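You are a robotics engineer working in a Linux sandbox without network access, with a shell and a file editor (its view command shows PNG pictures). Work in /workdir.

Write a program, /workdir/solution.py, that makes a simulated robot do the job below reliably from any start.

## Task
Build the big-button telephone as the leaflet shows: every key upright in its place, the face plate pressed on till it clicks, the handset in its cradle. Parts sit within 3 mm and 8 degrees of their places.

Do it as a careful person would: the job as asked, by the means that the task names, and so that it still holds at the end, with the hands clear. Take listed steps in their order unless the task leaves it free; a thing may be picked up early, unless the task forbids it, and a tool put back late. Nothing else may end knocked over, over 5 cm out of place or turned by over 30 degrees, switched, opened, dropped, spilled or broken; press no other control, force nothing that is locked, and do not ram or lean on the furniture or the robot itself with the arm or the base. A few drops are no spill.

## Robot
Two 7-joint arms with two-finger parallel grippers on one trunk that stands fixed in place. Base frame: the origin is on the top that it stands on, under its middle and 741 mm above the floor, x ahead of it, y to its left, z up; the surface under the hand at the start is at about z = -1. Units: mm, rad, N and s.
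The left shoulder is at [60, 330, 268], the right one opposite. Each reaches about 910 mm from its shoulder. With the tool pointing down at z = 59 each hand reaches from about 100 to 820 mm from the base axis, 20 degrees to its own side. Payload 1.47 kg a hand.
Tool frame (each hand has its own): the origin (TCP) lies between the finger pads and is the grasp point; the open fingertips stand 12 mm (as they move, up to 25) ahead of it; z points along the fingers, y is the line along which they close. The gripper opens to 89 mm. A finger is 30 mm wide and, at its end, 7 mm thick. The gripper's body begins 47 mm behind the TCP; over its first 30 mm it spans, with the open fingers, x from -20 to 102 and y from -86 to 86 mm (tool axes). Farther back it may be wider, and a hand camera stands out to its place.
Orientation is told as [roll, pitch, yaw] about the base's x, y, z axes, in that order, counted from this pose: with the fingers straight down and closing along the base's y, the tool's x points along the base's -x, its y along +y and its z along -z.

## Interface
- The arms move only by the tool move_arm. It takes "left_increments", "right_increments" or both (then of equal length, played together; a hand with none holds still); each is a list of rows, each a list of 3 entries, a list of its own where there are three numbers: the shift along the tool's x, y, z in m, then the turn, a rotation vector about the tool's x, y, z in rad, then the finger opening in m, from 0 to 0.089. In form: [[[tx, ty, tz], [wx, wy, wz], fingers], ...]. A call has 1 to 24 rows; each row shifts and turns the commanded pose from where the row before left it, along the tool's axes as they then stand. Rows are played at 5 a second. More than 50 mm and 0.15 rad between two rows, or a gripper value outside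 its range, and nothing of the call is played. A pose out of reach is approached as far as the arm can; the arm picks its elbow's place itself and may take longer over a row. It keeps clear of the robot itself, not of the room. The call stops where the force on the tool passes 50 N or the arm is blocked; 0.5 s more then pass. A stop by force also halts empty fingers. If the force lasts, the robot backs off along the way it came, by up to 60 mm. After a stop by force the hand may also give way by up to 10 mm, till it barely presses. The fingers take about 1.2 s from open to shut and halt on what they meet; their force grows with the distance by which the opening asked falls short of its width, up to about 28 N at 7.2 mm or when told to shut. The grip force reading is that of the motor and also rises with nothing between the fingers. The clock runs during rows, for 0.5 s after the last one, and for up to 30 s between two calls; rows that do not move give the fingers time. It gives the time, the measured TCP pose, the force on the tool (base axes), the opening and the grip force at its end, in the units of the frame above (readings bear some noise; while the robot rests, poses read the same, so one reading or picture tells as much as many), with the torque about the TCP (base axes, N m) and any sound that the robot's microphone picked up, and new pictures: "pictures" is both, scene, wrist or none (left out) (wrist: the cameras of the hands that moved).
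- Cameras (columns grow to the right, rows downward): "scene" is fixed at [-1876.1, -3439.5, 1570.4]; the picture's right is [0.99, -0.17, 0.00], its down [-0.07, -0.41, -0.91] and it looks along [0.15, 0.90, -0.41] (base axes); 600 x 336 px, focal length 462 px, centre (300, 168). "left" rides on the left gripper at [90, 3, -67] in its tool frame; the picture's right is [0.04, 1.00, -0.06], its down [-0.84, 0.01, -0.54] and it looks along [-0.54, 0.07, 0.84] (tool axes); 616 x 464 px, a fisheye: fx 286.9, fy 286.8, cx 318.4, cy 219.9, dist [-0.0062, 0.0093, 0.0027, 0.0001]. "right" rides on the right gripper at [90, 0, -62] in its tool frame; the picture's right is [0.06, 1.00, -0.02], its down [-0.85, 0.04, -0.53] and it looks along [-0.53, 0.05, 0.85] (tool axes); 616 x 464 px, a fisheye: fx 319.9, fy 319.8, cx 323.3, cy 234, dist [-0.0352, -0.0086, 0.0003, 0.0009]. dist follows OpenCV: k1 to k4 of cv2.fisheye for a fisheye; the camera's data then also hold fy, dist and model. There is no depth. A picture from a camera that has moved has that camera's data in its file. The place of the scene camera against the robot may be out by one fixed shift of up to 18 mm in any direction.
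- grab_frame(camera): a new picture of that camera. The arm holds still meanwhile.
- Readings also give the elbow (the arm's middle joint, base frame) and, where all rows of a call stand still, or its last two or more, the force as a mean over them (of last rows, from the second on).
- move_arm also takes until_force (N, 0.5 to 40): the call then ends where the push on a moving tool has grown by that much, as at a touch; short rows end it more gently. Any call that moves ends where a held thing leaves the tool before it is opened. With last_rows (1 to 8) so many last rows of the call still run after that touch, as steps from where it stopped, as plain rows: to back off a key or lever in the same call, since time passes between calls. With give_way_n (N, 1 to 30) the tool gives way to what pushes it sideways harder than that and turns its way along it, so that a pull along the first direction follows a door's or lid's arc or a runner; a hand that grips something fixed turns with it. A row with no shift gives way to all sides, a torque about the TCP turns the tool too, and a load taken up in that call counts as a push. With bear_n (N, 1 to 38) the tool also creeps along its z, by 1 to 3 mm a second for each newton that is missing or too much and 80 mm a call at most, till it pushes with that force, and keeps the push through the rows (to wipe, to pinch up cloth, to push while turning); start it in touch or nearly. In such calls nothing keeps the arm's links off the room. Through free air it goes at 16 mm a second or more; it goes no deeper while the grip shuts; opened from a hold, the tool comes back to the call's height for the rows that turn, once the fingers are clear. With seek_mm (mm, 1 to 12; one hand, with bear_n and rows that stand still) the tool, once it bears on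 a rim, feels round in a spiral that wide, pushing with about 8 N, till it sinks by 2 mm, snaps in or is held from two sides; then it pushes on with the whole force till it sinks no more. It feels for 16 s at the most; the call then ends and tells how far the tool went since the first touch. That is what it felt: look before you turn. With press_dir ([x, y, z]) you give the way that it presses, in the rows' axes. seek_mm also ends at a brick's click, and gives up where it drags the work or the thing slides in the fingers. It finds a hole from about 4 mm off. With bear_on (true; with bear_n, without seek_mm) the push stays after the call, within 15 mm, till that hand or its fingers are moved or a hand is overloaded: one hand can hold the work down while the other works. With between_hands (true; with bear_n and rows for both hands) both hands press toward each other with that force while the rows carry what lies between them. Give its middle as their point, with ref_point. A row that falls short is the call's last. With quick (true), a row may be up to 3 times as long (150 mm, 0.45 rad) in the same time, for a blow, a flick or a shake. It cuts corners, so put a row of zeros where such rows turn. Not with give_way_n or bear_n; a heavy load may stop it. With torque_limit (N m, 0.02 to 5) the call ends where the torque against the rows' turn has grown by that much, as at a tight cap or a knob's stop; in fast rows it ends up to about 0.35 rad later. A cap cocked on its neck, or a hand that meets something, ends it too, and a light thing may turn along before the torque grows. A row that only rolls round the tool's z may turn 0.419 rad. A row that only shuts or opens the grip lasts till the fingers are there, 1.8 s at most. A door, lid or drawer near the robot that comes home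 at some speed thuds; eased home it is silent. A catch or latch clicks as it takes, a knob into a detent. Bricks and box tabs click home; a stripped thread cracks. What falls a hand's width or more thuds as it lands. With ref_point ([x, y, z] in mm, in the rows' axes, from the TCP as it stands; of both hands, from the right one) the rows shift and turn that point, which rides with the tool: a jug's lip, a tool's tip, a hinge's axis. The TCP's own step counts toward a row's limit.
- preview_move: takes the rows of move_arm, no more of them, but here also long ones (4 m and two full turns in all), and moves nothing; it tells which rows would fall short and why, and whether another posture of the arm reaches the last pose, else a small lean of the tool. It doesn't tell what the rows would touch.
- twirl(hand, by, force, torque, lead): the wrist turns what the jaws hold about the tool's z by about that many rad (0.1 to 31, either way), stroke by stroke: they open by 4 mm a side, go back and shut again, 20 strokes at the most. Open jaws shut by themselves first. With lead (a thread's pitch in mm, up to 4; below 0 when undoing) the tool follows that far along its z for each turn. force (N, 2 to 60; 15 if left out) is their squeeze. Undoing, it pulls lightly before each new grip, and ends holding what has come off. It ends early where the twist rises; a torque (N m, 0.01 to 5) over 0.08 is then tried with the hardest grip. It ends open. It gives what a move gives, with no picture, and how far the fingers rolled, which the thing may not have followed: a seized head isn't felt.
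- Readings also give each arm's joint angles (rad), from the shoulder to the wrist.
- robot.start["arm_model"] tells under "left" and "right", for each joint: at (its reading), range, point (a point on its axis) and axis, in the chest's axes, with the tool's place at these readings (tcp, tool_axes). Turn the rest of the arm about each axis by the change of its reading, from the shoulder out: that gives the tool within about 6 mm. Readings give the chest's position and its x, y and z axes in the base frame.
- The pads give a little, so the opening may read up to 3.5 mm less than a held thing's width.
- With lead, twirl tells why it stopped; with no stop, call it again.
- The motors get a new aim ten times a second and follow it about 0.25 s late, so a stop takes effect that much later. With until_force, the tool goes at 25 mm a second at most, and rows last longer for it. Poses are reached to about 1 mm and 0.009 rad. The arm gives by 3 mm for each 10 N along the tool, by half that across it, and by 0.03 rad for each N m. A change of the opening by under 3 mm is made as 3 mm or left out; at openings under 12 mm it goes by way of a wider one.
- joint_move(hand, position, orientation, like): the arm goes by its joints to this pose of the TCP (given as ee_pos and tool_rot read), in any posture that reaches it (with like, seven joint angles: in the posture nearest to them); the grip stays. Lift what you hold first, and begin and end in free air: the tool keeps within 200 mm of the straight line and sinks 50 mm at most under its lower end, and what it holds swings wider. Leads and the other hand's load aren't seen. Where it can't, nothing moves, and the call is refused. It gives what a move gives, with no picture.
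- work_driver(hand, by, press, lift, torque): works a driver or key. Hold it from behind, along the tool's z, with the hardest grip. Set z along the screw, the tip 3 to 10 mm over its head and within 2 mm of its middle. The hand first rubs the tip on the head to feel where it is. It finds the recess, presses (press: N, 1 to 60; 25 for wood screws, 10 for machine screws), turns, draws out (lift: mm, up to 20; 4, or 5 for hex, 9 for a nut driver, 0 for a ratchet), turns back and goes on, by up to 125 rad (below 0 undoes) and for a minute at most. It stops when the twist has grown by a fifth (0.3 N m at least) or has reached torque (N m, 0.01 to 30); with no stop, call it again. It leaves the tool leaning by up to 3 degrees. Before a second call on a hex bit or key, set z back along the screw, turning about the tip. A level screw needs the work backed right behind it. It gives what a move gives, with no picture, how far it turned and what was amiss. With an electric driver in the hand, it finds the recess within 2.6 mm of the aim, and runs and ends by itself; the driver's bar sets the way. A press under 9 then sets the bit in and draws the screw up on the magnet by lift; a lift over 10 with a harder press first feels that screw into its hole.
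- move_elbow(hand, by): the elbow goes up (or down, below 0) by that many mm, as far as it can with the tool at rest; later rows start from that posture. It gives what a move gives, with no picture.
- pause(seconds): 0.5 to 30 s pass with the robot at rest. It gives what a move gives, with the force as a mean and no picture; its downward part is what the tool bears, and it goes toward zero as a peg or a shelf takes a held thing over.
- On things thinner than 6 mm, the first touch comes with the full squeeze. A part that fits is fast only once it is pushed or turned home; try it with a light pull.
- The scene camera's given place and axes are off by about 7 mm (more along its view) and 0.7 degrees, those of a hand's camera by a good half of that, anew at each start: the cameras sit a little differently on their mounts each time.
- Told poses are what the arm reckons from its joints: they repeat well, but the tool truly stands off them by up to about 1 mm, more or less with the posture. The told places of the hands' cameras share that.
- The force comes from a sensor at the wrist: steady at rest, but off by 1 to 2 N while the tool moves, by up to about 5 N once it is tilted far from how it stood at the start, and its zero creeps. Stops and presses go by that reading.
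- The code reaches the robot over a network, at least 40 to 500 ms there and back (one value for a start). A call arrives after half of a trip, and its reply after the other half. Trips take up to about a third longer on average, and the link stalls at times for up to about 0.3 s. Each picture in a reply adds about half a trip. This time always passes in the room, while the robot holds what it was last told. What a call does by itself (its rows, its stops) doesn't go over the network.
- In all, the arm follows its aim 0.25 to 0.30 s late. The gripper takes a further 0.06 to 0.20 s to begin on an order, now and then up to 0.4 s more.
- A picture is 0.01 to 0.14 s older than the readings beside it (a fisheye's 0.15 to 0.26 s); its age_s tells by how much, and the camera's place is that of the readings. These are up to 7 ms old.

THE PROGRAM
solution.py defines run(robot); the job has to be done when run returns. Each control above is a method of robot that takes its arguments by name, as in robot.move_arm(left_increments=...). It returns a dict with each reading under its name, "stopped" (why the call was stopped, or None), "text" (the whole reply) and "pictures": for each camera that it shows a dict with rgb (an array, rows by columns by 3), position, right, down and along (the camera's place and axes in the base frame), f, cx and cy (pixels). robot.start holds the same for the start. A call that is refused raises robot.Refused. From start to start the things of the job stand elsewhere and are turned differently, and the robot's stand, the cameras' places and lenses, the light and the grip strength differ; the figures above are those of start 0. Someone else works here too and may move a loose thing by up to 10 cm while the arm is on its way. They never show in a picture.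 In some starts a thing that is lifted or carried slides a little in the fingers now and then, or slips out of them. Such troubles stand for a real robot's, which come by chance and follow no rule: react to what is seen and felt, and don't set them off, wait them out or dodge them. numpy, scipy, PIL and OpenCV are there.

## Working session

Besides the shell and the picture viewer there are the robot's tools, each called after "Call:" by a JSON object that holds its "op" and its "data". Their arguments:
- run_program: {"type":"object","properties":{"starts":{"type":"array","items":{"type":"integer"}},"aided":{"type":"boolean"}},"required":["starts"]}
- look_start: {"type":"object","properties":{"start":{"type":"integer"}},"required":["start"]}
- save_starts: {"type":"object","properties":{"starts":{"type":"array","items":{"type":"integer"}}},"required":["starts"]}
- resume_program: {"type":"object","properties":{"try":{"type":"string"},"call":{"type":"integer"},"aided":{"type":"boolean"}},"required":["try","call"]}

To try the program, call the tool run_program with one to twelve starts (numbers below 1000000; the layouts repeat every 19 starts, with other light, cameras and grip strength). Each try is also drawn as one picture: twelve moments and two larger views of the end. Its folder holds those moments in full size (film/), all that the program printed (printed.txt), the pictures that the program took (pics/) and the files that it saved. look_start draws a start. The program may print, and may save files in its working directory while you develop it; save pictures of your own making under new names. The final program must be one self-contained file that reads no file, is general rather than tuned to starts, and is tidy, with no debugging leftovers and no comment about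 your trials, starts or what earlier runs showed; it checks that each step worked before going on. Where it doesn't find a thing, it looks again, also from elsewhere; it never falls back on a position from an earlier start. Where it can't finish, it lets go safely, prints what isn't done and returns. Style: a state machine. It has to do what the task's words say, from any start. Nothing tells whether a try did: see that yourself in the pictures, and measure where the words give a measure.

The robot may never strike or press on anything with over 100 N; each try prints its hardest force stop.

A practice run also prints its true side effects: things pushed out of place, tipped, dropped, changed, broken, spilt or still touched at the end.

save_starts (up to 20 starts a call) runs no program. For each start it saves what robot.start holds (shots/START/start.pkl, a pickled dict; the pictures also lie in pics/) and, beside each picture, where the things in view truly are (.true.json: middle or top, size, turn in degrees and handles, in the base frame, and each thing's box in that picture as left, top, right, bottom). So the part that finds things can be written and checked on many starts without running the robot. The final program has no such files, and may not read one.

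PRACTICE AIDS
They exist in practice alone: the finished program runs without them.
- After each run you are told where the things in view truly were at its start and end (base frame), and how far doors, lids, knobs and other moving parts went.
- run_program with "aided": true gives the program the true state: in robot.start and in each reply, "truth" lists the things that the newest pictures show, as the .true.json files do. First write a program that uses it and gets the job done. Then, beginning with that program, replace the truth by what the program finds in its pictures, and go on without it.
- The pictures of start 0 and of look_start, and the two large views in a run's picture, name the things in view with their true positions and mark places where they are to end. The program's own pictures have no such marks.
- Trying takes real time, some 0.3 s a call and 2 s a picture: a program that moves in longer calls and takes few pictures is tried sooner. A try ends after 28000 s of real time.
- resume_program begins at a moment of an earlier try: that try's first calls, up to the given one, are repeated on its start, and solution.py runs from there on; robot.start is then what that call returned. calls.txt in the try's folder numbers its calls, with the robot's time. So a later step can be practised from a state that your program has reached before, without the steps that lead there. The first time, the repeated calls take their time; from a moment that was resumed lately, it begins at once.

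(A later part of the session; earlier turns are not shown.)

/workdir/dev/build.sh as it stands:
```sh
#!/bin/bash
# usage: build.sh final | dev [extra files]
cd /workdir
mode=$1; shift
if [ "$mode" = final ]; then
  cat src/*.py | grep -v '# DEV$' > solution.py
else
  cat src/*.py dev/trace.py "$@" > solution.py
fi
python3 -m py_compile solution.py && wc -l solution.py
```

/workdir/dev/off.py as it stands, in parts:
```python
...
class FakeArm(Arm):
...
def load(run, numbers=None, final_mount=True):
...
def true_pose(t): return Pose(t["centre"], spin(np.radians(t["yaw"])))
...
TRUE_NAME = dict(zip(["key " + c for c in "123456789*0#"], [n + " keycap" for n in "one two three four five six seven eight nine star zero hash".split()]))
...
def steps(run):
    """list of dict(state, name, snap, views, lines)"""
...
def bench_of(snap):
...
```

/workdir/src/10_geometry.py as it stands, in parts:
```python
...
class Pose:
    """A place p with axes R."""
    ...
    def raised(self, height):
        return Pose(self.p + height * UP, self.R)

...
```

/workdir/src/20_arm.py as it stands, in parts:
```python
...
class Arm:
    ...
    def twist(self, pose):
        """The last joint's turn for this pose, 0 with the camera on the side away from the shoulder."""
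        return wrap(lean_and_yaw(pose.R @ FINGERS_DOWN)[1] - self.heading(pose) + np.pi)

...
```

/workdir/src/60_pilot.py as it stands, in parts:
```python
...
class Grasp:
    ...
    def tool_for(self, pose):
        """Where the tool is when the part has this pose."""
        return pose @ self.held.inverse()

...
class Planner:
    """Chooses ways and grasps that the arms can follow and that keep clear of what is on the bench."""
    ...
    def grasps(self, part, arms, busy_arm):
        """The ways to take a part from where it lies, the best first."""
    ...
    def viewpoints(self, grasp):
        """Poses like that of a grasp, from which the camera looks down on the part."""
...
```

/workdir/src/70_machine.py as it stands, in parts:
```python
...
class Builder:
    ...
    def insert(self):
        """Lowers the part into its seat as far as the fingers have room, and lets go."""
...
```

```bash
cd /workdir && cat src/70_machine*
```

```text
# --------------------------------------------------------------------------- the state machine

class State(enum.Enum):
    SURVEY = "survey"
    CHOOSE = "choose"
    SEARCH = "search"
    INSPECT = "inspect"
    LOCATE = "locate"
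    PICK = "pick"
    ALIGN = "align"
    INSERT = "insert"
    PRESS = "press"
    CHECK = "check"
    SET_ASIDE = "set_aside"
    REGROUP = "regroup"
    WITHDRAW = "withdraw"
    DONE = "done"


class Builder:
    """Each state is a method that does one step and gives the state that follows."""

    MOST_SETBACKS, MOST_STEPS = 14, 120
    LOOKOUTS = [(270, -90), (430, -60), (430, -310), (260, -320), (120, -150), (120, 130), (430, 180), (270, 400),
                (430, 430), (20, -170), (20, 170), (200, -480)]

    def __init__(self, robot):
        self.robot = robot
        self.arms = [Arm(robot, "left"), Arm(robot, "right")]
        self.bench = Bench(self.arms)
        self.planner = Planner(self.bench)
        self.arm = self.arms[1]
        self.part = self.grasp = self.close_up = self.target = self.last_seen = None
        self.holding = self.housing_in_doubt = False
        self.setbacks, self.steps, self.visits = (collections.Counter() for _ in range(3))

    def run(self, state=State.SURVEY):
        while state is not State.DONE:
            state = trace_state(self, state)  # DEV
            if state is State.DONE: break  # DEV
            self.steps[self.part] += 1
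            if self.steps[self.part] > self.MOST_STEPS:
                state = State.WITHDRAW
            try:
                state = getattr(self, state.value)()
            except (Setback, self.robot.Refused) as setback:
                state = self.recover(state, setback)

    def recover(self, state, setback):
        print(f"{self.part.name if self.part else 'housing'}, {state.value}: {setback}")
        self.setbacks[self.part] += 1
        if self.holding and self.arm.width < self.grasp.width / 2:
            self.holding = False
            self.part.forget()
        elif self.grasp:
            self.part.failed_grasps.append(self.grasp)
        if isinstance(setback, Missing):
            self.part.misses.append(self.last_seen)
            self.part.forget()
        if state is State.WITHDRAW:
            return State.DONE
        if self.setbacks[self.part] > self.MOST_SETBACKS + self.holding:
            return State.WITHDRAW
        if self.holding:
            return State.ALIGN if state is State.INSERT and self.setbacks[self.part] % 2 else State.SET_ASIDE
        return State.SURVEY if self.part is None else State.INSPECT if state is State.REGROUP else State.REGROUP

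    # ----- moves that the states share

    def travel(self, *targets, **options):
        """Takes the working hand to the first of the targets that there is a way to. Tells whether there was one."""
        opening = max(self.arm.opening, options.get("opening", 0))
        points = self.grasp.points() if self.holding else hand_points(round(opening))
        for target in targets:
            poses = self.planner.route(self.arm, target, points)
            if poses:
                self.follow(poses, **options)
                return True
        return bool(targets) and self.back_out(points) and self.travel(*targets, **options)

    def back_out(self, points):
        """If the hand is cornered, takes it back along the way it came, and tells so."""
        arm, way = self.arm, []
        if not arm.trail or self.planner.route(arm, arm.parking, points):
            return False
        while arm.trail and norm(arm.trail[-1].p[:2] - OPEN_MIDDLE) > 80:
            way.append(self.planner.aloft(arm.trail.pop(), points))
        self.follow(arm.line(*(pose for pose in way if self.planner.is_free(arm, pose, points, 2.0))))
        trace("backed out", len(way))  # DEV
        arm.trail.clear()
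        return True

    def follow(self, poses, **options):
        """Plays poses that lie in free air."""
        stopped = self.arm.play(poses, **options)
        if self.holding:
            self.last_seen = self.arm.pose(self.grasp.held.p)
        if stopped:
            raise Setback(stopped)
        self.arm.trust_readings()
        self.arm.trail.extend(poses)

    def park(self):
        if not self.travel(self.arm.parking, self.arm.parking.moved((-40, 0, 0))):
            raise Setback("no way to park the hand")

    def use(self, arm):
        """Changes hands. The idle arm turns its shoulder's bulge out of the other's way."""
        if arm is not self.arm:
            self.park()
            self.arm.swivel(TUCKED_SWIVEL)
            self.arm = arm
        if arm.tucked:
            arm.swivel(0.0)

    def look_from(self, eye, *attitudes):
        """A view with the camera at `eye`, in the first (yaw, lean) that the working arm can take up, or None."""
        poses = [Pose(eye, tool_axes(*attitude)) @ Pose(-self.arm.camera_in_tool.p) for attitude in attitudes]
        poses = [pose for pose in poses if self.planner.is_free(self.arm, pose, hand_points(WIDE_OPEN), 12.0)]
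        return self.arm.look() if self.travel(*poses[:3], opening=WIDE_OPEN, picture=True) else None

    def look_down_at(self, spot, height):
        """A view from above a spot, with either hand, or None."""
        for arm in sorted(self.arms, key=lambda arm: -arm.outward * spot[1] - 150 * (arm is self.arm)):
            self.use(arm)
            heading = np.arctan2(spot[1] - arm.shoulder[1], spot[0] - arm.shoulder[0])
            attitudes = [(heading + arm.outward * aside, lean) for lean in (0.35, 0.55) for aside in (0.5, 1.1, 1.8, 2.8, -0.8)]
            view = self.look_from((spot[0], spot[1], self.bench.housing.floor + height), *attitudes)
            if view:
                return view
        return None

    def look_round(self, spot):
        """Slanting views of a spot from up to three sides."""
        arm, views = self.arm, []
        heading = np.arctan2(spot[1] - arm.shoulder[1], spot[0] - arm.shoulder[0])
        for twist in np.copysign(1.0, arm.twist_now()) * np.array([2.1, 0.0, -2.1]):
            for yaw in heading + np.pi + twist + np.array([0.0, 0.6, -0.6]):
                view = self.look_from(spot + spin(yaw) @ (-95, 0, 135), (yaw, 0.0))
                if view:
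                    views.append(view)
                    break
        return views

    def refit_housing(self, view, part_pose):
        """The housing has some play in its brackets. Tells False if a view that should show it does not."""
        housing, blocks = self.bench.housing, self.bench.seated_blocks() + self.part.blocks(part_pose)
        if np.sum(housing.edges_in(view, blocks)[:, 2] >= 0) < 40:
            trace("refit hidden")  # DEV
            return True
        before = housing.pose
        share = housing.refit([view], (2, 2, 0.5, 0.02, 1e-5), (8, 4, 2, 2), blocks=blocks, least_share=0.5)
        trace("refit %.2f" % share, housing.pose, housing.pose.p - before.p, len(housing.edges_in(view, blocks)))  # DEV
        housing.pose, self.housing_in_doubt = housing.pose.at_height(before.p[2]), share < 0.5
        return not self.housing_in_doubt

    def feel_deck(self):
        """Touches the housing's deck, and makes the heights that the camera tells agree with those of the fingertips."""
        arm, housing = self.arm, self.bench.housing
        spot = housing.spot(Housing.BARE_SPOT).raised(tip_length(0.0))
        poses = [spot @ Pose(R=tool_axes(yaw)) for yaw in (np.pi / 2, -np.pi / 2)]
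        poses.sort(key=lambda pose: abs(arm.twist(pose)))
        if not self.travel(*(pose.raised(14) for pose in poses), opening=0.0, settle=3):
            raise Setback("no way to the housing's deck")
        arm.go(arm.aim.raised(-24), step=3.0, until_force=3.0)
        arm.play([], settle=2, bear_n=5.0)
        error = (arm.pose.p[2] - spot.p[2]) * UP
        trace("deck felt", error[2])  # DEV
        self.follow(arm.line(arm.aim.raised(15)))
        if norm(error) > 4:
            raise Setback("the deck is not felt where it was seen")
        housing.pose = housing.pose.moved(error)
        arm.mount_error = arm.mount_error.moved(error @ (arm.pose @ arm.camera_in_tool).R)

    # ----- states

    def survey(self):
        """Finds the housing and the leaflet, learns how each camera sits, and notes the parts in view."""
        bench, overviews, scales = self.bench, [], []
        for arm in self.arms:
            self.use(arm)
            side, shift = arm.outward, 40 * spin(2.4 * self.setbacks[None])[0] * min(self.setbacks[None], 2)
            view = self.look_from(np.array([290.0, 40 + 150 * side, 400.0]) + shift, (0.2 * side, 0.25))
            housing = view and Housing.find(view)
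            if not housing:
                raise Setback("the housing does not show")
            bench.housing, views = housing, [view]
            for yaw, lean, back, height in ((0.0, 0.5, 0, 150), (1.4 * side, -0.2, 110, 130), (2.8 * side, 0.15, 60, 140)):
                views.append(self.look_from(housing.pose.p + spin(yaw) @ (-back, 0, height), (yaw, lean), (yaw + 0.3 * side, lean)))
            share = housing.refit(list(filter(None, views)), (10, 10, 10, 0.05, 0.05), (30, 20, 12, 8, 4, 2, 2), (4, 0.01), least_share=0.55)
            trace("CAL %.2f" % share, housing.pose, "%.4f" % housing.scale, arm.mount_error.p, turn_vector(arm.mount_error.R) * 100)  # DEV
            if share < 0.55 or not all(views):
                raise Setback("the views of the housing do not agree")
            self.feel_deck()
            overviews.append(view)
            scales.append(housing.scale)
        view = self.look_from(housing.pose((0, 10, 320)), (housing.pose.yaw + np.pi / 2, -0.45), (housing.pose.yaw + 1.3, -0.45))
        if not view:
            raise Setback("no view of the leaflet")
        bench.leaflet = Leaflet.find(view, housing)
        bench.fixtures.append(bench.leaflet)
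        housing.scale = np.mean(scales)
        bench.lay_out()
        for view in overviews[::-1]:
            bench.notice(view, [part for part in bench.parts if not part.pose and part not in bench.keys], housing.floor)
        return State.CHOOSE

    def choose(self):
        for arm in self.arms:
            arm.clicked = False
        self.part = next((part for part in self.bench.parts if not part.seated), None)
        self.grasp = self.last_seen = None
        return State.INSPECT if self.part else State.WITHDRAW

    def search(self):
        """Looks for the part where it was last seen, then from the lookouts all over the table."""
        bench, part, housing = self.bench, self.part, self.bench.housing
        spots = sorted(self.LOOKOUTS, key=lambda spot: self.visits[spot])
        if self.last_seen is not None:
            spots = [tuple(self.last_seen[:2])] + sorted(spots, key=lambda spot: norm(self.last_seen[:2] - spot))
        for spot in spots:
            view = self.look_down_at(spot + 30 * spin(2.4 * self.visits[spot])[0, :2], 225)
            self.visits[spot] += 1
            if not view:
                continue
            bench.notice(view, [other for other in bench.parts if not (other.pose or other.seated)], housing.floor)
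            over_housing = part.handled and norm(housing.pose.p[:2] - spot) < 200
            for level in [housing.floor] + [housing.pose.p[2] + 3] * bool(over_housing):
                if not part.pose:
                    bench.notice(view, [part], level, TILTS)
            if part.pose:
                return State.INSPECT
            patch = bench.dark_patch(view, part, spot) if part.handled and part in bench.keys else None
            if patch is not None:
                self.last_seen = patch
                return State.LOCATE
        self.setbacks[part] += 2
        part.least_certainty, part.misses = part.least_certainty - 0.06, []
        raise Setback("not found")

    def inspect(self):
        """Looks at the part from close by, with the hand turned as it will take it."""
        part, bench = self.part, self.bench
        if not part.pose:
            return State.SEARCH
        self.last_seen = part.pose(part.size * UP / 2)
        if bench.lies_awry(part):
            return State.LOCATE
        for grasp in itertools.islice(self.planner.grasps(part, self.arms, self.arm), 8):
            self.use(grasp.arm)
            if self.travel(*self.planner.viewpoints(grasp), opening=grasp.opening, picture=True):
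                break
        else:
            part.forget()
            raise Setback("out of reach")
        self.grasp, self.close_up, expected = grasp, self.arm.look(), part.pose
        part.forget()
        bench.notice(self.close_up, bench.keys, expected.p[2] if part in bench.keys else bench.housing.floor)
        if part not in bench.keys:
            pose, share = part.settle(expected, self.close_up)
            share -= part.colour_misfit(self.close_up, pose)
            trace("inspect %.2f" % share, pose)  # DEV
            if share > min(0.7, part.least_certainty):
                bench.note(part, part.right_way_round(self.close_up, pose), share)
        if not part.pose:
            raise Missing("not where it was")
        if part.PRESS and bench.is_started(part):
            return State.PRESS
        return State.INSPECT if norm(part.pose.p - expected.p) > 30 or bench.lies_awry(part) else State.PICK

    def locate(self):
        """Finds out how a key lies that has dropped; it may be on its side or on its face."""
        part, bench = self.part, self.bench
        spot = np.r_[self.last_seen[:2], bench.housing.pose.p[2]]
        views = self.look_round(spot)
        part.pose = bench.find_tumbled(views, part, spot) if len(views) > 1 else None
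        if not part.pose:
            raise Missing("no key shows there")
        if bench.is_started(part):
            return State.PRESS
        part.tumbled = bench.lies_awry(part)
        return State.PICK if part.tumbled else State.INSPECT

    def pick(self):
        """Measures the part once more from just above it, and takes it."""
        part = self.part
        for grasp in itertools.islice(self.planner.grasps(part, self.arms if part.tumbled else [self.arm], self.arm), 10):
            self.use(grasp.arm)
            arm, tool = grasp.arm, grasp.tool_for(part.pose)
            way = self.planner.route(arm, tool.raised(part.grip_depth + 14), hand_points(grasp.opening))
            if way and arm.can_follow(way + [tool]):
                break
            part.failed_grasps.append(grasp)
        else:
            raise Setback("no way to take it")
        self.grasp = grasp
        self.follow(way, opening=grasp.opening, settle=3, picture=not part.tumbled)
        if not part.tumbled:
            pose, share = part.measure([self.close_up, arm.look()])
            trace("pick %.2f" % share, pose, trace_error(part, pose))  # DEV
            if share < 0.55:
                raise Setback("it has moved")
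            part.pose, tool = pose, grasp.tool_for(pose)
        trace("grasp lean %.2f width %.1f open %d rough %d left %.2f" % (grasp.lean, grasp.width, grasp.opening, grasp.rough, (grasp.resting_tool @ grasp.held).tilt))  # DEV
        self.follow(arm.line(tool.at_height(max(arm.aim.p[2], tool.p[2] + 12))))
        if arm.go(tool, step=8.0, until_force=5.0):
            if arm.pose.p[2] - tool.p[2] > part.grip_depth - 3.5:
                raise Setback("the fingers met something")
            arm.go(arm.aim.raised(1.5))
        self.take_up()
        return State.SET_ASIDE if grasp.rough else State.ALIGN

    def take_up(self):
        """Shuts the fingers and lifts. A part that chatters when it is clamped on its rest is lifted as they shut."""
        part, arm, grasp = self.part, self.arm, self.grasp
        grasp.close_on(part.pose)
        part.handled = True
        if part.CHATTERS:
            arm.grip(grasp.width + 3)
            arm.go(arm.aim.raised(6.0), step=1.5, opening=0.0)
        else:
            arm.grip(0.0)
        if abs(arm.width - grasp.width + 0.5) > (0.4 * grasp.width if grasp.rough else 3.0):
            arm.grip(grasp.opening)
            raise Missing("the fingers did not close on it as they should")
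        if grasp.rough:
            grasp.width = arm.width
        self.holding, part.misses = True, []
        self.follow(arm.line(arm.aim.raised(14), step=7.0))

    def measure_hold(self, view):
        """Sees how the part sits between the fingers now; it may have slid or swung there."""
        grasp, best = self.grasp, (None, 0.0)
        for held in grasp.slides():
            pose, share = self.part.fit(view.tool @ held, [view], (0.6, 0.3, 2, 0.01, 0.05, 0.01), 6.0, view.tool.R)
            if share > best[1] + 0.05:
                best = view.tool.inverse() @ pose, share
            if share > 0.8:
                break
        held, share = best
        trace("hold %.2f" % share, "d", held.p - grasp.held.p, "deg", np.degrees(turn_vector(held.R @ grasp.held.R.T)), trace_error(self.part, view.tool @ held)) if held else None  # DEV
        if share < 0.55:
            raise Setback("it does not sit in the fingers as it did")
        grasp.held = held

    def align(self):
        """Carries the part over its seat and measures it against the housing there."""
        part, arm, grasp = self.part, self.arm, self.grasp
        for _, yaw in self.planner.placings(grasp, arm.twist_now()):
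            above = self.bench.housing.spot(part.SEAT * (1, 1, 0) + part.HOVER) @ Pose(R=spin(yaw))
            if self.travel(grasp.tool_for(above), picture=True):
                break
        else:
            raise Setback("held so, it cannot be brought to its seat")
        view = arm.look()
        self.measure_hold(view)
        if abs(grasp.lean) > MOST_LEAN:
            return State.SET_ASIDE
        if not self.refit_housing(view, view.tool @ grasp.held):
            raise Setback("the housing is not seen where it was")
        self.target = grasp.tool_for(self.bench.seat(part) @ Pose(R=spin(yaw)))
        return State.INSERT

    def insert(self):
        """Lowers the part into its seat as far as the fingers have room, and lets go."""
        part, arm, grasp, target = self.part, self.arm, self.grasp, self.target
        entry, fingers = part.scale * part.ENTRY, hand_points(round(grasp.width))
        neighbours = self.bench.seated_blocks() if part in self.bench.keys else []
        rest = next(height for height in np.arange(part.RELEASE, 30, 0.25) if clearance(target.raised(height)(fingers), neighbours) > 0)
        if entry - rest < 1.2:
            raise Setback("held too deep to go in beside its neighbours")

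        def height():
            return arm.pose.p[2] - target.p[2]

        self.follow(arm.line(target.at_height(arm.aim.p[2]), target.raised(entry + 4), step=12.0), settle=1)
        for _ in range(2):
            if arm.correction(target):
                self.follow([arm.correction(target)], settle=1)
        trace("over", (arm.pose @ grasp.held).p - (target @ grasp.held).p, np.degrees(turn_vector(arm.pose.R @ target.R.T)), "entry %.1f rest %.1f" % (entry, rest))  # DEV
        bottom = target.p[2] + (rest or -4.0)
        arm.go(arm.aim.at_height(bottom), step=3.0, until_force=5.0)
        trace("height %.1f" % height(), arm.force)  # DEV
        if height() > max(rest + 1.0, 2.5):
            arm.bear(6.0)
            trace("height after push %.1f" % height(), arm.force, arm.pose.p - target.p)  # DEV
            if height() > entry - 2.0:
                arm.seek()
                trace("height after seek %.1f" % height(), arm.force, arm.pose.p - target.p)  # DEV
            arm.ease()
            if height() > max(entry - 2.0, rest + 1.0):
                arm.go(arm.aim.raised(12), step=6.0)
                raise Setback("it does not go in")
        self.let_go()
        return State.PRESS if part.PRESS else State.CHECK

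    def let_go(self):
        arm = self.arm
        arm.play([], opening=self.grasp.width + 3, settle=4, give_way_n=1.5)
        self.holding = self.part.tumbled = False
        self.part.pose = arm.pose @ self.grasp.held
        self.follow(arm.line(arm.aim.raised(self.part.grip_depth + 5), step=8.0))

    def press(self):
        """Pushes the part home with the fingertips, giving way sideways so that it stays straight."""
        part, arm = self.part, self.arm
        spot, opening = part.PRESS
        top = self.bench.seat(part) @ Pose(part.scale * np.array(spot) + tip_length(opening) * UP)
        homes = [top @ Pose(R=tool_axes(grip[0] + flip)) for grip in part.GRIPS for flip in (0.0, np.pi)]
        home = min(homes, key=lambda pose: abs(arm.twist(pose) - arm.twist_now()))
        above = home.raised(part.scale * part.ENTRY + 4)
        if norm(arm.aim.p[:2] - home.p[:2]) < 8 and norm(turn_vector(arm.aim.R @ home.R.T)) < 0.3:
            self.follow(arm.line(above), opening=opening, settle=3)
        elif not self.travel(above, opening=opening, settle=3):
            raise Setback("no way to press it")
        arm.go(home.raised(-6), step=4.0, until_force=3.0)
        heights = [arm.pose.p[2] - home.p[2]]
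        for force in (10.0, 18.0, 26.0, 33.0, 38.0):
            if heights[-1] < -4:
                break
            arm.bear(force)
            heights.append(arm.pose.p[2] - home.p[2])
            at_rest = heights[-1] < 1.2 and heights[-2] - heights[-1] < 0.6
            if heights[-1] > part.ENTRY - 1.5 or (arm.clicked if part.CLICKS else at_rest):
                break
        trace("press", np.round(heights, 1), arm.force, arm.clicked)  # DEV
        arm.ease()
        self.follow(arm.line(arm.aim.raised(15)))
        if heights[-1] < -4:
            raise Missing("the fingers do not meet it")
        if abs(heights[-1]) > 1.8:
            raise Setback("it is not home")
        return State.CHECK

    def check(self):
        """Sees whether the part sits in its place, with a second look from elsewhere if in doubt."""
        part, bench = self.part, self.bench
        self.follow(self.arm.line(self.arm.aim.at_height(bench.housing.pose.p[2] + 75)), opening=60.0, picture=True)
        for look in (self.arm.look, lambda: self.look_down_at(bench.seat(part).p, 180)):
            view = look()
            if view and self.refit_housing(view, bench.seat(part)) and bench.shows_seated(view, part):
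                part.seated = True
                return State.CHOOSE
        raise Setback("it is not seen in its place")

    def set_aside(self):
        """Puts the part down on a free spot of the mat, as upright as the hand can turn it, to take it anew."""
        part, arm, grasp = self.part, self.arm, self.grasp
        for tool in itertools.islice(self.planner.resting_places(grasp), 6):
            if self.travel(tool.raised(22)):
                arm.go(tool.raised(-12), step=4.0, until_force=3.0)
                self.let_go()
                if part.pose.tilt < 0.7:
                    part.pose = Pose(part.pose.p, spin(part.pose.yaw)).at_height(self.bench.housing.floor + part.LIES_AT)
                return State.REGROUP
        raise Setback("no free spot to put it down")

    def regroup(self):
        """Gets ready for another attempt: eases the arm's posture and, if need be, finds the housing anew."""
        if self.arm.elbow_swing > 0.8:
            self.park()
            self.arm.swivel(0.0)
        view = self.housing_in_doubt and self.look_down_at(self.bench.housing.pose.p, 300)
        if view:
            self.bench.find_housing_again(view)
        return State.INSPECT

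    def withdraw(self):
        """Tells what is left undone, puts down what the hand still holds, and takes the hand away."""
        for part in self.bench.parts:
            if not part.seated:
                print(f"Not done: the {part.name} is not in its place.")
        if not self.bench.parts:
            print("Not done: the housing could not be measured, so nothing is built.")
        if self.holding:
            self.arm.go(self.arm.aim.at_height(self.bench.housing.floor), step=5.0, until_force=3.0)
            self.let_go()
        self.park()
        return State.DONE


def run(robot):
    Builder(robot).run()
```

```bash
cd /workdir && cat dev/trace.py dev/drops.py dev/t_plan.py dev/off.py dev/data.py; cat dev/short.sh; cat dev/ed.py; ls runs | tail -30
```

```text
# DEV-ONLY tracing
import pickle, time, sys, io, base64, zlib
np.set_printoptions(precision=2, suppress=True, linewidth=220)
_N = [0]; _T0 = time.time(); TRUTH = {}; FRESH = {}; CALLS = [0]; STOP_AT = None
TRUE_NAME = dict(zip(["key " + c for c in "123456789*0#"], [n + " keycap" for n in "one two three four five six seven eight nine star zero hash".split()]))
TRUE_NAME.update({"circuit board": "telephone circuit board", "speaker": "speaker capsule", "display": "display module", "face plate": "face plate", "handset": "cordless handset"})
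def trace(*a): print("   ", *a)
def _truth(r):
    if r.get("pictures"):
        FRESH.clear()
        for t in r.get("truth") or []: TRUTH[t["name"]] = FRESH[t["name"]] = t
def trace_error(part, pose):
    t = FRESH.get(TRUE_NAME[part.name])
    if not t or "yaw" not in t: return ""
    return "TRUE-est %s yaw %.0f tilt %.0f" % ((t["centre"] - pose(part.size * (0, 0, .5))).round(1), np.degrees(wrap(np.radians(t["yaw"]) - pose.yaw)), t["tilt"])
def trace_move(arm, now, options):
    r = arm.reply; _truth(r); e = arm.pose.p - now[-1].p
    extra = [l for l in r["text"].split("\n") if not l.startswith(("time", "left_", "right_", "chest", "stopped", "left joints", "right joints"))]
    print("      mv", arm.side[0], "t%.1f" % r["time"], "n%d" % len(now), arm.pose.p, "rot", np.degrees(arm.reading("tool_rot")).round(1), "e", e.round(1), "F", arm.force, "w", arm.width, r[arm.side + "_grip_force"],
          "q", arm.reading("joint angles").round(1), {k: v for k, v in options.items() if k not in ("pictures", "press_dir")} or "", r["stopped"] or "", extra or "")
def trace_view(v):
    r = v.arm.reply; _truth(r)
    d = dict(picture={k: x for k, x in r["pictures"][v.arm.side].items() if k != "rgb"}, png=cv2.imencode(".png", np.asarray(r["pictures"][v.arm.side]["rgb"]))[1], side=v.arm.side,
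             tool=(v.tool.p, v.tool.R), width=v.opening, mount=(v.arm.mount_error.p, v.arm.mount_error.R), truth=dict(TRUTH), time=r["time"])
    pickle.dump(d, open("w%03d.pkl" % _N[0], "wb")); v.number = _N[0]; print("      view", _N[0], trace_rest(v.arm)); _N[0] += 1
    return v
REST = False
def trace_rest(arm):
    if not REST: return ""
    r = arm.robot.pause(seconds=0.5)
    return "rest %s %s" % (np.subtract(r[arm.side + "_ee_pos"], arm.reading("ee_pos")), np.degrees(np.subtract(r[arm.side + "_tool_rot"], arm.reading("tool_rot"))))
def _p(P): return None if P is None else (P.p.tolist(), P.R.tolist())
def snapshot(b, state):
    B = b.bench; g = b.grasp
    return dict(state=state.value, arm=b.arms.index(b.arm), arms=[(_p(a.aim), a.opening, _p(a.mount_error), _p(a.camera_in_tool), a.shoulder.tolist()) for a in b.arms],
                housing=(_p(B.housing.pose), float(B.housing.scale)), leaflet=(_p(B.fixtures[-1].pose), B.fixtures[-1].half.tolist()),
                parts=[(_p(p.pose), float(p.certainty), p.seated) for p in B.parts], part=B.parts.index(b.part) if b.part else None, holding=bool(b.holding), target=_p(b.target),
                grasp=g and (_p(g.held), float(g.width), float(g.opening)), last_seen=None if b.last_seen is None else b.last_seen.tolist())
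def restore(b, d):
    P = lambda x: None if x is None else Pose(*x); B = b.bench
    for a, (aim, o, m, c, s) in zip(b.arms, d["arms"]): a.aim, a.opening, a.mount_error, a.camera_in_tool = P(aim), o, P(m), P(c)
    b.robot.start["pictures"] = {}
    b.arm = b.arms[d["arm"]]; B.housing = Housing(P(d["housing"][0]), d["housing"][1]); B.lay_out()
    h = np.array(d["leaflet"][1]); B.leaflet = Box(-h, h, P(d["leaflet"][0])); B.fixtures.append(B.leaflet)
    for p, (pose, c, s) in zip(B.parts, d["parts"]): p.pose, p.certainty, p.seated = P(pose), c, s
    b.part = None if d["part"] is None else B.parts[d["part"]]; b.holding = d["holding"]; b.target = P(d["target"])
    b.last_seen = None if d["last_seen"] is None else np.array(d["last_seen"])
    if d["grasp"] and b.part: b.grasp = Grasp(b.arm, b.part, P(d["grasp"][0]), d["grasp"][1], False)
    return State(d["state"])
def trace_state(b, state):
    t = max(a.reply["time"] for a in b.arms)
    print("##", state.value, b.part.name if b.part else "", "t%.1f cpu %.0f real %.0f" % (t, time.process_time(), time.time() - _T0))
    if b.bench.parts: open("states.txt", "a").write(repr((t, snapshot(b, state))) + "\n")
    return HOOK(b, state)
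def fake_start(robot):
    pic = dict(rgb=np.zeros((4, 4, 3)), f=1, cx=0, cy=0, dist=[0] * 4, right=[1, 0, 0], down=[0, 1, 0], along=[0, 0, 1], position=[0, 0, 0])
    robot.start["pictures"] = dict(left=pic, right=pic)
    robot.start.setdefault("arm_model", {s: dict(point=[0, [60, y, 0]]) for s, y in (("left", 330), ("right", -330))})
def HOOK(b, state): return state
def run(robot):
    _truth(robot.start)
    sys.stdout = open("log.txt", "w")
    try: MAIN(robot)
    except Exception:
        import traceback; traceback.print_exc(file=sys.stdout); print("CRASH", traceback.format_exc()[-300:], file=sys.__stdout__)
    finally:
        pickle.dump(dict(truth=TRUTH), open("end.pkl", "wb")); sys.stdout.flush(); sys.stdout = sys.__stdout__
def MAIN(robot): Builder(robot).run()

# practice drops: each listed part is let go once, on the move, somewhere over or near the housing
DROPPED = set(); RNG = [None]; WHICH = "key"
def HOOK(b, state):
    RNG[0] = rng = RNG[0] or np.random.default_rng(int(abs(b.robot.start["pictures"]["left"]["f"]) * 1000))
    p = b.part
    if state is State.ALIGN and re.match(WHICH, p.name) and p not in DROPPED:
        DROPPED.add(p); H = b.bench.housing; arm = b.arm; g = b.grasp; kind = rng.choice(4, p=[.3, .35, .2, .15])
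        yaws = b.planner.placings(g, arm.twist_now())
        if not yaws: return state
        T = g.tool_for(H.spot(p.SEAT * (1, 1, 0) + p.HOVER) @ Pose(R=spin(yaws[0][1])))
        if kind == 2: T = T.moved(H.spot(rng.uniform(-100, 100, 3) * (1, 1, 0)).p - b.bench.seat(p).p + 8 * UP)
        if kind == 3 and p in b.bench.keys: T = arm.aim.raised(25) @ Pose(R=turn((0, 1.1, 0)))
        way = b.planner.route(arm, T, g.points())
        if not way: return state
        over = [i for i, q in enumerate(way) if (abs(H.pose.local(q(g.held.p))[:2]) < 105 + p.size.max() / 4).all()] or [len(way) - 1]
        at = len(way) - 1 if kind > 1 else over[-1] - rng.integers(0, 3) if kind == 0 else rng.choice(over)
        way = way[:at + 2]
        if len(way) > 8: b.follow(way[:-8])
        rows = arm.rows(way[-8:])
        for r in rows[-(len(way) - at):]: r[2] = (g.width + 8) / 1000
        arm.reply = b.robot.move_arm(**{arm.side + "_increments": rows}); arm.aim = arm.pose; arm.grip(0.); b.last_seen = arm.pose(g.held.p)
        arm.look(); print("    DROP", kind, p.name, b.last_seen, TRUTH.get(TRUE_NAME[p.name]))
        return b.recover(state, Setback("practice drop"))
    if p and not b.holding and (state is State.WITHDRAW or b.setbacks[p] > 6 or b.steps[p] > 45) and not p.seated:
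        print("GAVE UP", p.name); b.bench.parts.remove(p); b.part = None; return State.CHOOSE if p in b.bench.keys else State.DONE
    if p and p.name == "face plate" and WHICH == "key": return State.DONE
    return state
_snap = snapshot
def snapshot(b, state):
    keep = b.bench.parts; b.bench.all = getattr(b.bench, "all", list(keep)); b.bench.parts = b.bench.all
    try: return _snap(b, state)
    finally: b.bench.parts = keep
"""grasps for every part at its true start pose"""
import sys; sys.path.insert(0, "/workdir/dev")
from off import *
for run in sys.argv[1:]:
    S = steps(run); B, _ = bench_of(S[0]["snap"]); T = pickle.load(open(f"/workdir/runs/{run}/w008.pkl", "rb"))["truth"]
    T = {**pickle.load(open(f"/workdir/runs/{run}/end.pkl", "rb"))["truth"], **T}
    arms = [FakeArm("left"), FakeArm("right")]
    for a, s in zip(arms, S[0]["snap"]["arms"]): a.twist_now = lambda: 0.0; a.camera_in_tool = Pose(*s[3])
    for p in B.parts: p.pose = true_pose(T[TRUE_NAME[p.name]]).raised(-p.size[2] / 2)
    P = Planner(B)
    for p in B.parts:
        G = P.grasps(p, arms, arms[0])
        if not G or G[0].lean > .1: print(run, p.name, p.pose, [(g.arm.side[0], round(g.lean * np.sign(g.tool_for(p.pose).R[2, 0]), 2), int(np.degrees(g.arm.twist(g.tool_for(p.pose)))), len(list(P.viewpoints(g)))) for g in G[:8]].__repr__().replace("np.float64", ""))
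        p.seated = True
"""offline loading of the library and saved views"""
import glob, pickle, os, sys, time
_src = "".join(open(f).read() for f in sorted(glob.glob("/workdir/src/*.py")))
open("/tmp/lib_all.py", "w").write(_src)
exec(compile(_src, "/tmp/lib_all.py", "exec"))
np.set_printoptions(precision=2, suppress=True, linewidth=220)
def trace(*a): print("   ", *a)
def trace_view(v): return v
class FakeArm(Arm):
    def __init__(self, side):
        self.side = side; self.mount_error = Pose(); self.outward = 1 if side == "left" else -1
        self.shoulder = np.array([60., 330 * self.outward, 268.])
    pose = None; width = None
def load(run, numbers=None, final_mount=True):
    if not os.path.isdir(run): run = glob.glob(f"/workdir/runs/{run}")[0]
    arms = {s: FakeArm(s) for s in ("left", "right")}; views = {}
    for f in sorted(glob.glob(run + "/w*.pkl")):
        if numbers is not None and min(numbers) > 8 and int(f[-7:-4]) not in numbers: continue
        n = int(f[-7:-4]); d = pickle.load(open(f, "rb")); a = arms[d["side"]]
        a.mount_error = Pose(*d["mount"])
        if numbers is not None and n not in numbers: continue
        pic = dict(d["picture"], rgb=cv2.imdecode(d["png"], 1))
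        a.reply = {"pictures": {a.side: pic}}; a.pose = Pose(*d["tool"]); a.width = d["width"]
        v = View(a); v.truth = d["truth"]; v.raw = pic["rgb"]; v.number = n; v.time = d["time"]; views[n] = v
        a.camera_in_tool = a.pose.inverse() @ v.told
    return views
def save(name, rgb): cv2.imwrite("/workdir/view/" + name, np.clip(rgb, 0, 255).astype(np.uint8)[..., ::-1] if rgb.ndim == 3 else np.clip(rgb, 0, 255).astype(np.uint8))
def tile(ims, cols, labels=None):
    h = max(i.shape[0] for i in ims); w = max(i.shape[1] for i in ims); rows = -(-len(ims) // cols)
    out = np.zeros((rows * h, cols * w, 3), np.uint8)
    for k, i in enumerate(ims):
        i = np.ascontiguousarray(np.clip(i if i.ndim == 3 else np.dstack([i] * 3), 0, 255).astype(np.uint8))
        if labels is not None: cv2.putText(i, str(labels[k]), (3, 14), 0, .5, (255, 60, 60), 1, cv2.LINE_AA)
        out[k // cols * h:k // cols * h + i.shape[0], k % cols * w:k % cols * w + i.shape[1]] = i
    return out
def crop(v, point, half, zoom, marks=()):
    c = v.project(np.array(point, float)); M = np.array([[zoom, 0, zoom * (half - c[0])], [0, zoom, zoom * (half - c[1])]])
    im = cv2.warpAffine(v.raw, M, (int(2 * half * zoom),) * 2, flags=cv2.INTER_CUBIC)
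    for k, pts in enumerate(marks):
        for p in v.project(np.asarray(pts, float).reshape(-1, 3)) @ M[:, :2].T + M[:, 2]:
            cv2.circle(im, tuple((p * 16).astype(int).tolist()), 16, [(255, 0, 0), (255, 255, 0), (0, 255, 255), (255, 0, 255)][k % 4], -1, cv2.LINE_AA, 4)
    return im
def true_pose(t): return Pose(t["centre"], spin(np.radians(t["yaw"])))
def ruled(v, P, hx, hy, sp, s=1.0, gain=1.0, every=10):
    """rectified picture in frame P (y up) with nominal-scale ticks"""
    im = np.ascontiguousarray(np.clip(v.colours(plane_grid(P, hx * s, hy * s, sp * s))[::-1] * gain, 0, 255).astype(np.uint8))
    h, w = im.shape[:2]
    for x in range(-int(hx // every) * every, int(hx) + 1, every):
        for y in range(-int(hy // every) * every, int(hy) + 1, every):
            cv2.circle(im, (int(round((w - 1) / 2 + x / sp)), int(round((h - 1) / 2 - y / sp))), 2 if x % 50 == 0 and y % 50 == 0 else 1, (255, 255, 0) if x == 0 or y == 0 else (255, 0, 0), -1)
    return im
TRUE_NAME = dict(zip(["key " + c for c in "123456789*0#"], [n + " keycap" for n in "one two three four five six seven eight nine star zero hash".split()]))
TRUE_NAME.update({"circuit board": "telephone circuit board", "speaker": "speaker capsule", "display": "display module", "face plate": "face plate", "handset": "cordless handset"})
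def steps(run):
    """list of dict(state, name, snap, views, lines)"""
    d = glob.glob(f"/workdir/runs/{run}")[0]; out = []
    snaps = [eval(l.replace("np.float64", "").replace("np.True_", "True").replace("np.False_", "False"))[1] for l in open(d + "/states.txt")]; cur = None
    for l in open(d + "/log.txt"):
        if l.startswith("## ") and not l.startswith("## survey"):
            w = l.split(); cur = dict(state=w[1], name=" ".join(w[2:-5]), snap=snaps[len(out)], views=[], lines=[]); out.append(cur)
        elif cur is not None:
            if l.startswith("      view"): cur["views"].append(int(l.split()[1]))
            cur["lines"].append(l.rstrip())
    return out
_benches = {}
def bench_of(snap):
    s = snap["housing"][1]
    if s not in _benches:
        B = _benches[s] = Bench([FakeArm("left"), FakeArm("right")]); B.housing = Housing(Pose(), s); B.lay_out()
        h = np.array(snap["leaflet"][1]); B.leaflet = Box(-h, h, Pose(*snap["leaflet"][0])); B.fixtures.append(B.leaflet)
    B = _benches[s]; B.housing.pose = Pose(*snap["housing"][0])
    for p, (pose, c, seated) in zip(B.parts, snap["parts"]): p.pose, p.certainty, p.seated = pose and Pose(*pose), c, seated
    return B, (B.parts[snap["part"]] if snap["part"] is not None else None)
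"""cases(glob): every saved view with its state, part, bench and truth"""
import sys; sys.path.insert(0, "/workdir/dev")
from off import *
import off, multiprocessing
off.trace = lambda *a: None; off.trace_error = lambda *a: ""
cv2.setNumThreads(1)
def runs(g): return [os.path.basename(d) for d in sorted(sum((glob.glob("/workdir/runs/" + x) for x in g.split(",")), [])) if os.path.exists(d + "/states.txt")]
def cases(run, want=lambda s: True):
    for s in steps(run):
        if s["views"] and want(s):
            V = load(run, s["views"])
            for n in s["views"]:
                B, p = bench_of(s["snap"]); yield s, V[n], B, p
def truth_of(v, p):
    t = v.truth.get(TRUE_NAME[p.name])
    if not t or "yaw" not in t: return None, 0
    P = true_pose(t).raised(-p.size[2] / 2)
    return P, t.get("tilt", 0)
def error_of(v, p, pose):
    """error across the line of sight (mm) and in yaw (deg)"""
    t = v.truth[TRUE_NAME[p.name]]; e = pose(p.size * (0, 0, .5)) - t["centre"]; r = t["centre"] - v.camera.p; r /= norm(r)
    yaw = np.arctan2(pose.R[1, 0], pose.R[0, 0])
    return norm(e - r * (e @ r)), np.degrees(min(abs(wrap(np.radians(t["yaw"]) - yaw - y)) for y in p.TURNS)) * (len(p.TURNS) < 3)
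def pmap(f, items):
    with multiprocessing.Pool(2) as P: return [x for r in P.map(f, items, 1) for x in r]
#!/bin/bash
# short.sh RUN 'state part' lines [occ]: compact log segment
awk -v pat="## $2 t" -v n=$3 -v occ=${4:-1} 'index($0,pat)==1{c++} c>=occ{print}' /workdir/runs/$1/log.txt | sed -E 's/ +/ /g; s/ e \[[^]]*\]//; s/preview (.)[a-z]* hand would fall short: row [0-9, ]*\(row ([0-9]+): ([^;]*);.*/pv \1 row \2 \3/; s/ cpu .*//' | uniq -c | sed -E 's/^ *1 //' | head -$3 | cut -c1-${5:-170}
import glob
def sub(f, a, b):
    f = glob.glob(f"/workdir/src/{f}*.py")[0] if not f.endswith(".py") else f
    s = open(f).read(); assert s.count(a) == 1, (f, s.count(a), a); open(f, "w").write(s.replace(a, b, 1))
def between(f, a, b, new):
    """replaces from the start of a up to the start of b"""
    f = glob.glob(f"/workdir/src/{f}*.py")[0] if not f.endswith(".py") else f
    s = open(f).read(); i = s.index(a); j = s.index(b, i + 1) if b else len(s); open(f, "w").write(s[:i] + new + s[j:])
013_start6
013_start8
013_start9
014_start0
014_start1
014_start10
014_start11
014_start12
014_start14
014_start16
014_start17
014_start3
014_start6
014_start7
014_start8
015_start17
016_start19
016_start22
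016_start25
016_start29
016_start30
016_start31
016_start35
016_start36
017_start25
018_start29
018_start31
018_start7
019_start29
019_start7
```

```bash
cd /workdir && export OMP_NUM_THREADS=1 OPENBLAS_NUM_THREADS=1 && cat > dev/t_plan.py <<'EOF'
"""grasps for every part at its true start pose"""
import sys; sys.path.insert(0, "/workdir/dev")
from off import *
for run in sys.argv[1:]:
    S = steps(run); B, _ = bench_of(S[0]["snap"]); T = pickle.load(open(f"/workdir/runs/{run}/w008.pkl", "rb"))["truth"]
    T = {**pickle.load(open(f"/workdir/runs/{run}/end.pkl", "rb"))["truth"], **T}
    arms = [FakeArm("left"), FakeArm("right")]
    for a, s in zip(arms, S[0]["snap"]["arms"]): a.twist_now = lambda: 0.0; a.camera_in_tool = Pose(*s[3])
    for p in B.parts: p.pose = true_pose(T[TRUE_NAME[p.name]]).raised(-p.size[2] / 2)
    P = Planner(B)
    for p in B.parts:
        t0 = time.time(); G = list(itertools.islice(P.grasps(p, arms, arms[0]), 8))
        if not G or abs(G[0].lean) > .1 or G[0].rough:
            print(run, p.name, p.pose, "%.1fs" % (time.time() - t0))
            for g in G: print("    ", g.arm.side[0], "lean %.2f rough %d w %.1f open %d twist %d views %d left %.2f" % (g.lean, g.rough, g.width, g.opening, np.degrees(g.arm.twist(g.tool_for(p.pose))), len(list(P.viewpoints(g))), (g.resting_tool @ g.held).tilt), g.tool_for(p.pose))
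        p.seated = True
EOF
python3 dev/t_plan.py 016_start25 016_start36
```

```text
016_start25 key # (136.0, -272.0, -8.5) yaw -99.0 tilt 0.0 0.2s
     l lean -0.18 rough 1 w 26.2 open 42 twist 141 views 0 left 0.00 (136.8, -270.5, 21.8) yaw -119.1 tilt 169.7
     l lean -0.35 rough 1 w 30.3 open 46 twist 85 views 0 left 0.00 (139.1, -271.4, 23.0) yaw -168.9 tilt 159.9
     l lean -0.35 rough 1 w 26.2 open 42 twist 138 views 0 left 0.00 (137.6, -269.1, 23.2) yaw -119.1 tilt 159.9
     l lean -0.50 rough 1 w 26.2 open 42 twist 135 views 0 left 0.00 (138.2, -268.0, 23.7) yaw -119.1 tilt 151.4
     l lean -0.62 rough 1 w 26.2 open 42 twist 133 views 1 left 0.00 (138.7, -267.2, 23.7) yaw -119.1 tilt 144.5
     r lean -0.62 rough 1 w 26.2 open 42 twist 9 views 1 left 0.00 (138.7, -267.2, 23.7) yaw -119.1 tilt 144.5
     l lean -0.18 rough 1 w 26.2 open 42 twist 141 views 0 left 0.00 (136.8, -270.5, 24.3) yaw -119.1 tilt 169.7
     l lean 1.00 rough 1 w 26.2 open 42 twist -52 views 0 left 0.00 (139.9, -265.0, 20.9) yaw 60.9 tilt 122.7
016_start36 key 2 (356.0, -27.0, 3.3) yaw -141.0 tilt 0.0 1.7s
     l lean -0.18 rough 0 w 19.3 open 26 twist -84 views 9 left 0.00 (354.7, -28.1, 37.5) yaw 39.0 tilt 169.7
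     l lean 0.18 rough 0 w 19.3 open 26 twist 95 views 9 left 0.00 (354.7, -28.1, 37.5) yaw -141.0 tilt 169.7
     l lean -0.18 rough 0 w 26.5 open 33 twist 0 views 9 left 0.00 (357.1, -28.3, 37.3) yaw 129.0 tilt 169.7
     r lean 0.18 rough 0 w 19.3 open 26 twist -7 views 9 left 0.00 (354.7, -28.1, 37.5) yaw -141.0 tilt 169.7
     r lean 0.18 rough 0 w 26.5 open 33 twist 89 views 9 left 0.00 (357.1, -28.3, 37.3) yaw -51.0 tilt 169.7
     r lean -0.18 rough 0 w 26.5 open 33 twist -90 views 9 left 0.00 (357.1, -28.3, 37.3) yaw 129.0 tilt 169.7
     l lean -0.35 rough 1 w 19.2 open 26 twist -79 views 8 left 0.00 (353.4, -29.1, 35.6) yaw 39.0 tilt 159.9
     l lean 0.35 rough 1 w 19.2 open 26 twist 100 views 9 left 0.00 (353.4, -29.1, 35.6) yaw -141.0 tilt 159.9
016_start36 key 9 (78.0, 32.0, -4.7) yaw 78.0 tilt 0.0 0.3s
     l lean -0.62 rough 1 w 26.4 open 42 twist 51 views 3 left 0.00 (83.4, 30.8, 27.9) yaw 168.0 tilt 144.5
     r lean -0.62 rough 1 w 26.4 open 42 twist -75 views 3 left 0.00 (83.4, 30.8, 27.9) yaw 168.0 tilt 144.5
     l lean 1.00 rough 1 w 26.4 open 42 twist -135 views 1 left 0.00 (85.9, 30.3, 25.1) yaw -12.0 tilt 122.7
     l lean -0.35 rough 1 w 31.4 open 47 twist 77 views 4 left 0.00 (81.2, 32.4, 27.2) yaw -171.9 tilt 159.9
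     r lean 1.00 rough 1 w 26.4 open 42 twist 113 views 2 left 0.00 (85.9, 30.3, 25.1) yaw -12.0 tilt 122.7
     l lean -0.50 rough 1 w 31.4 open 47 twist 71 views 4 left 0.00 (82.4, 32.6, 27.7) yaw -171.9 tilt 151.4
     l lean -0.62 rough 1 w 31.4 open 47 twist 67 views 3 left 0.00 (83.3, 32.8, 27.7) yaw -171.9 tilt 144.5
     r lean -0.35 rough 1 w 27.1 open 43 twist -23 views 3 left 0.00 (79.7, 34.8, 27.4) yaw -122.1 tilt 159.9
```

```bash
cd /workdir && dev/build.sh dev dev/drops.py
```

```text
2023 solution.py
```

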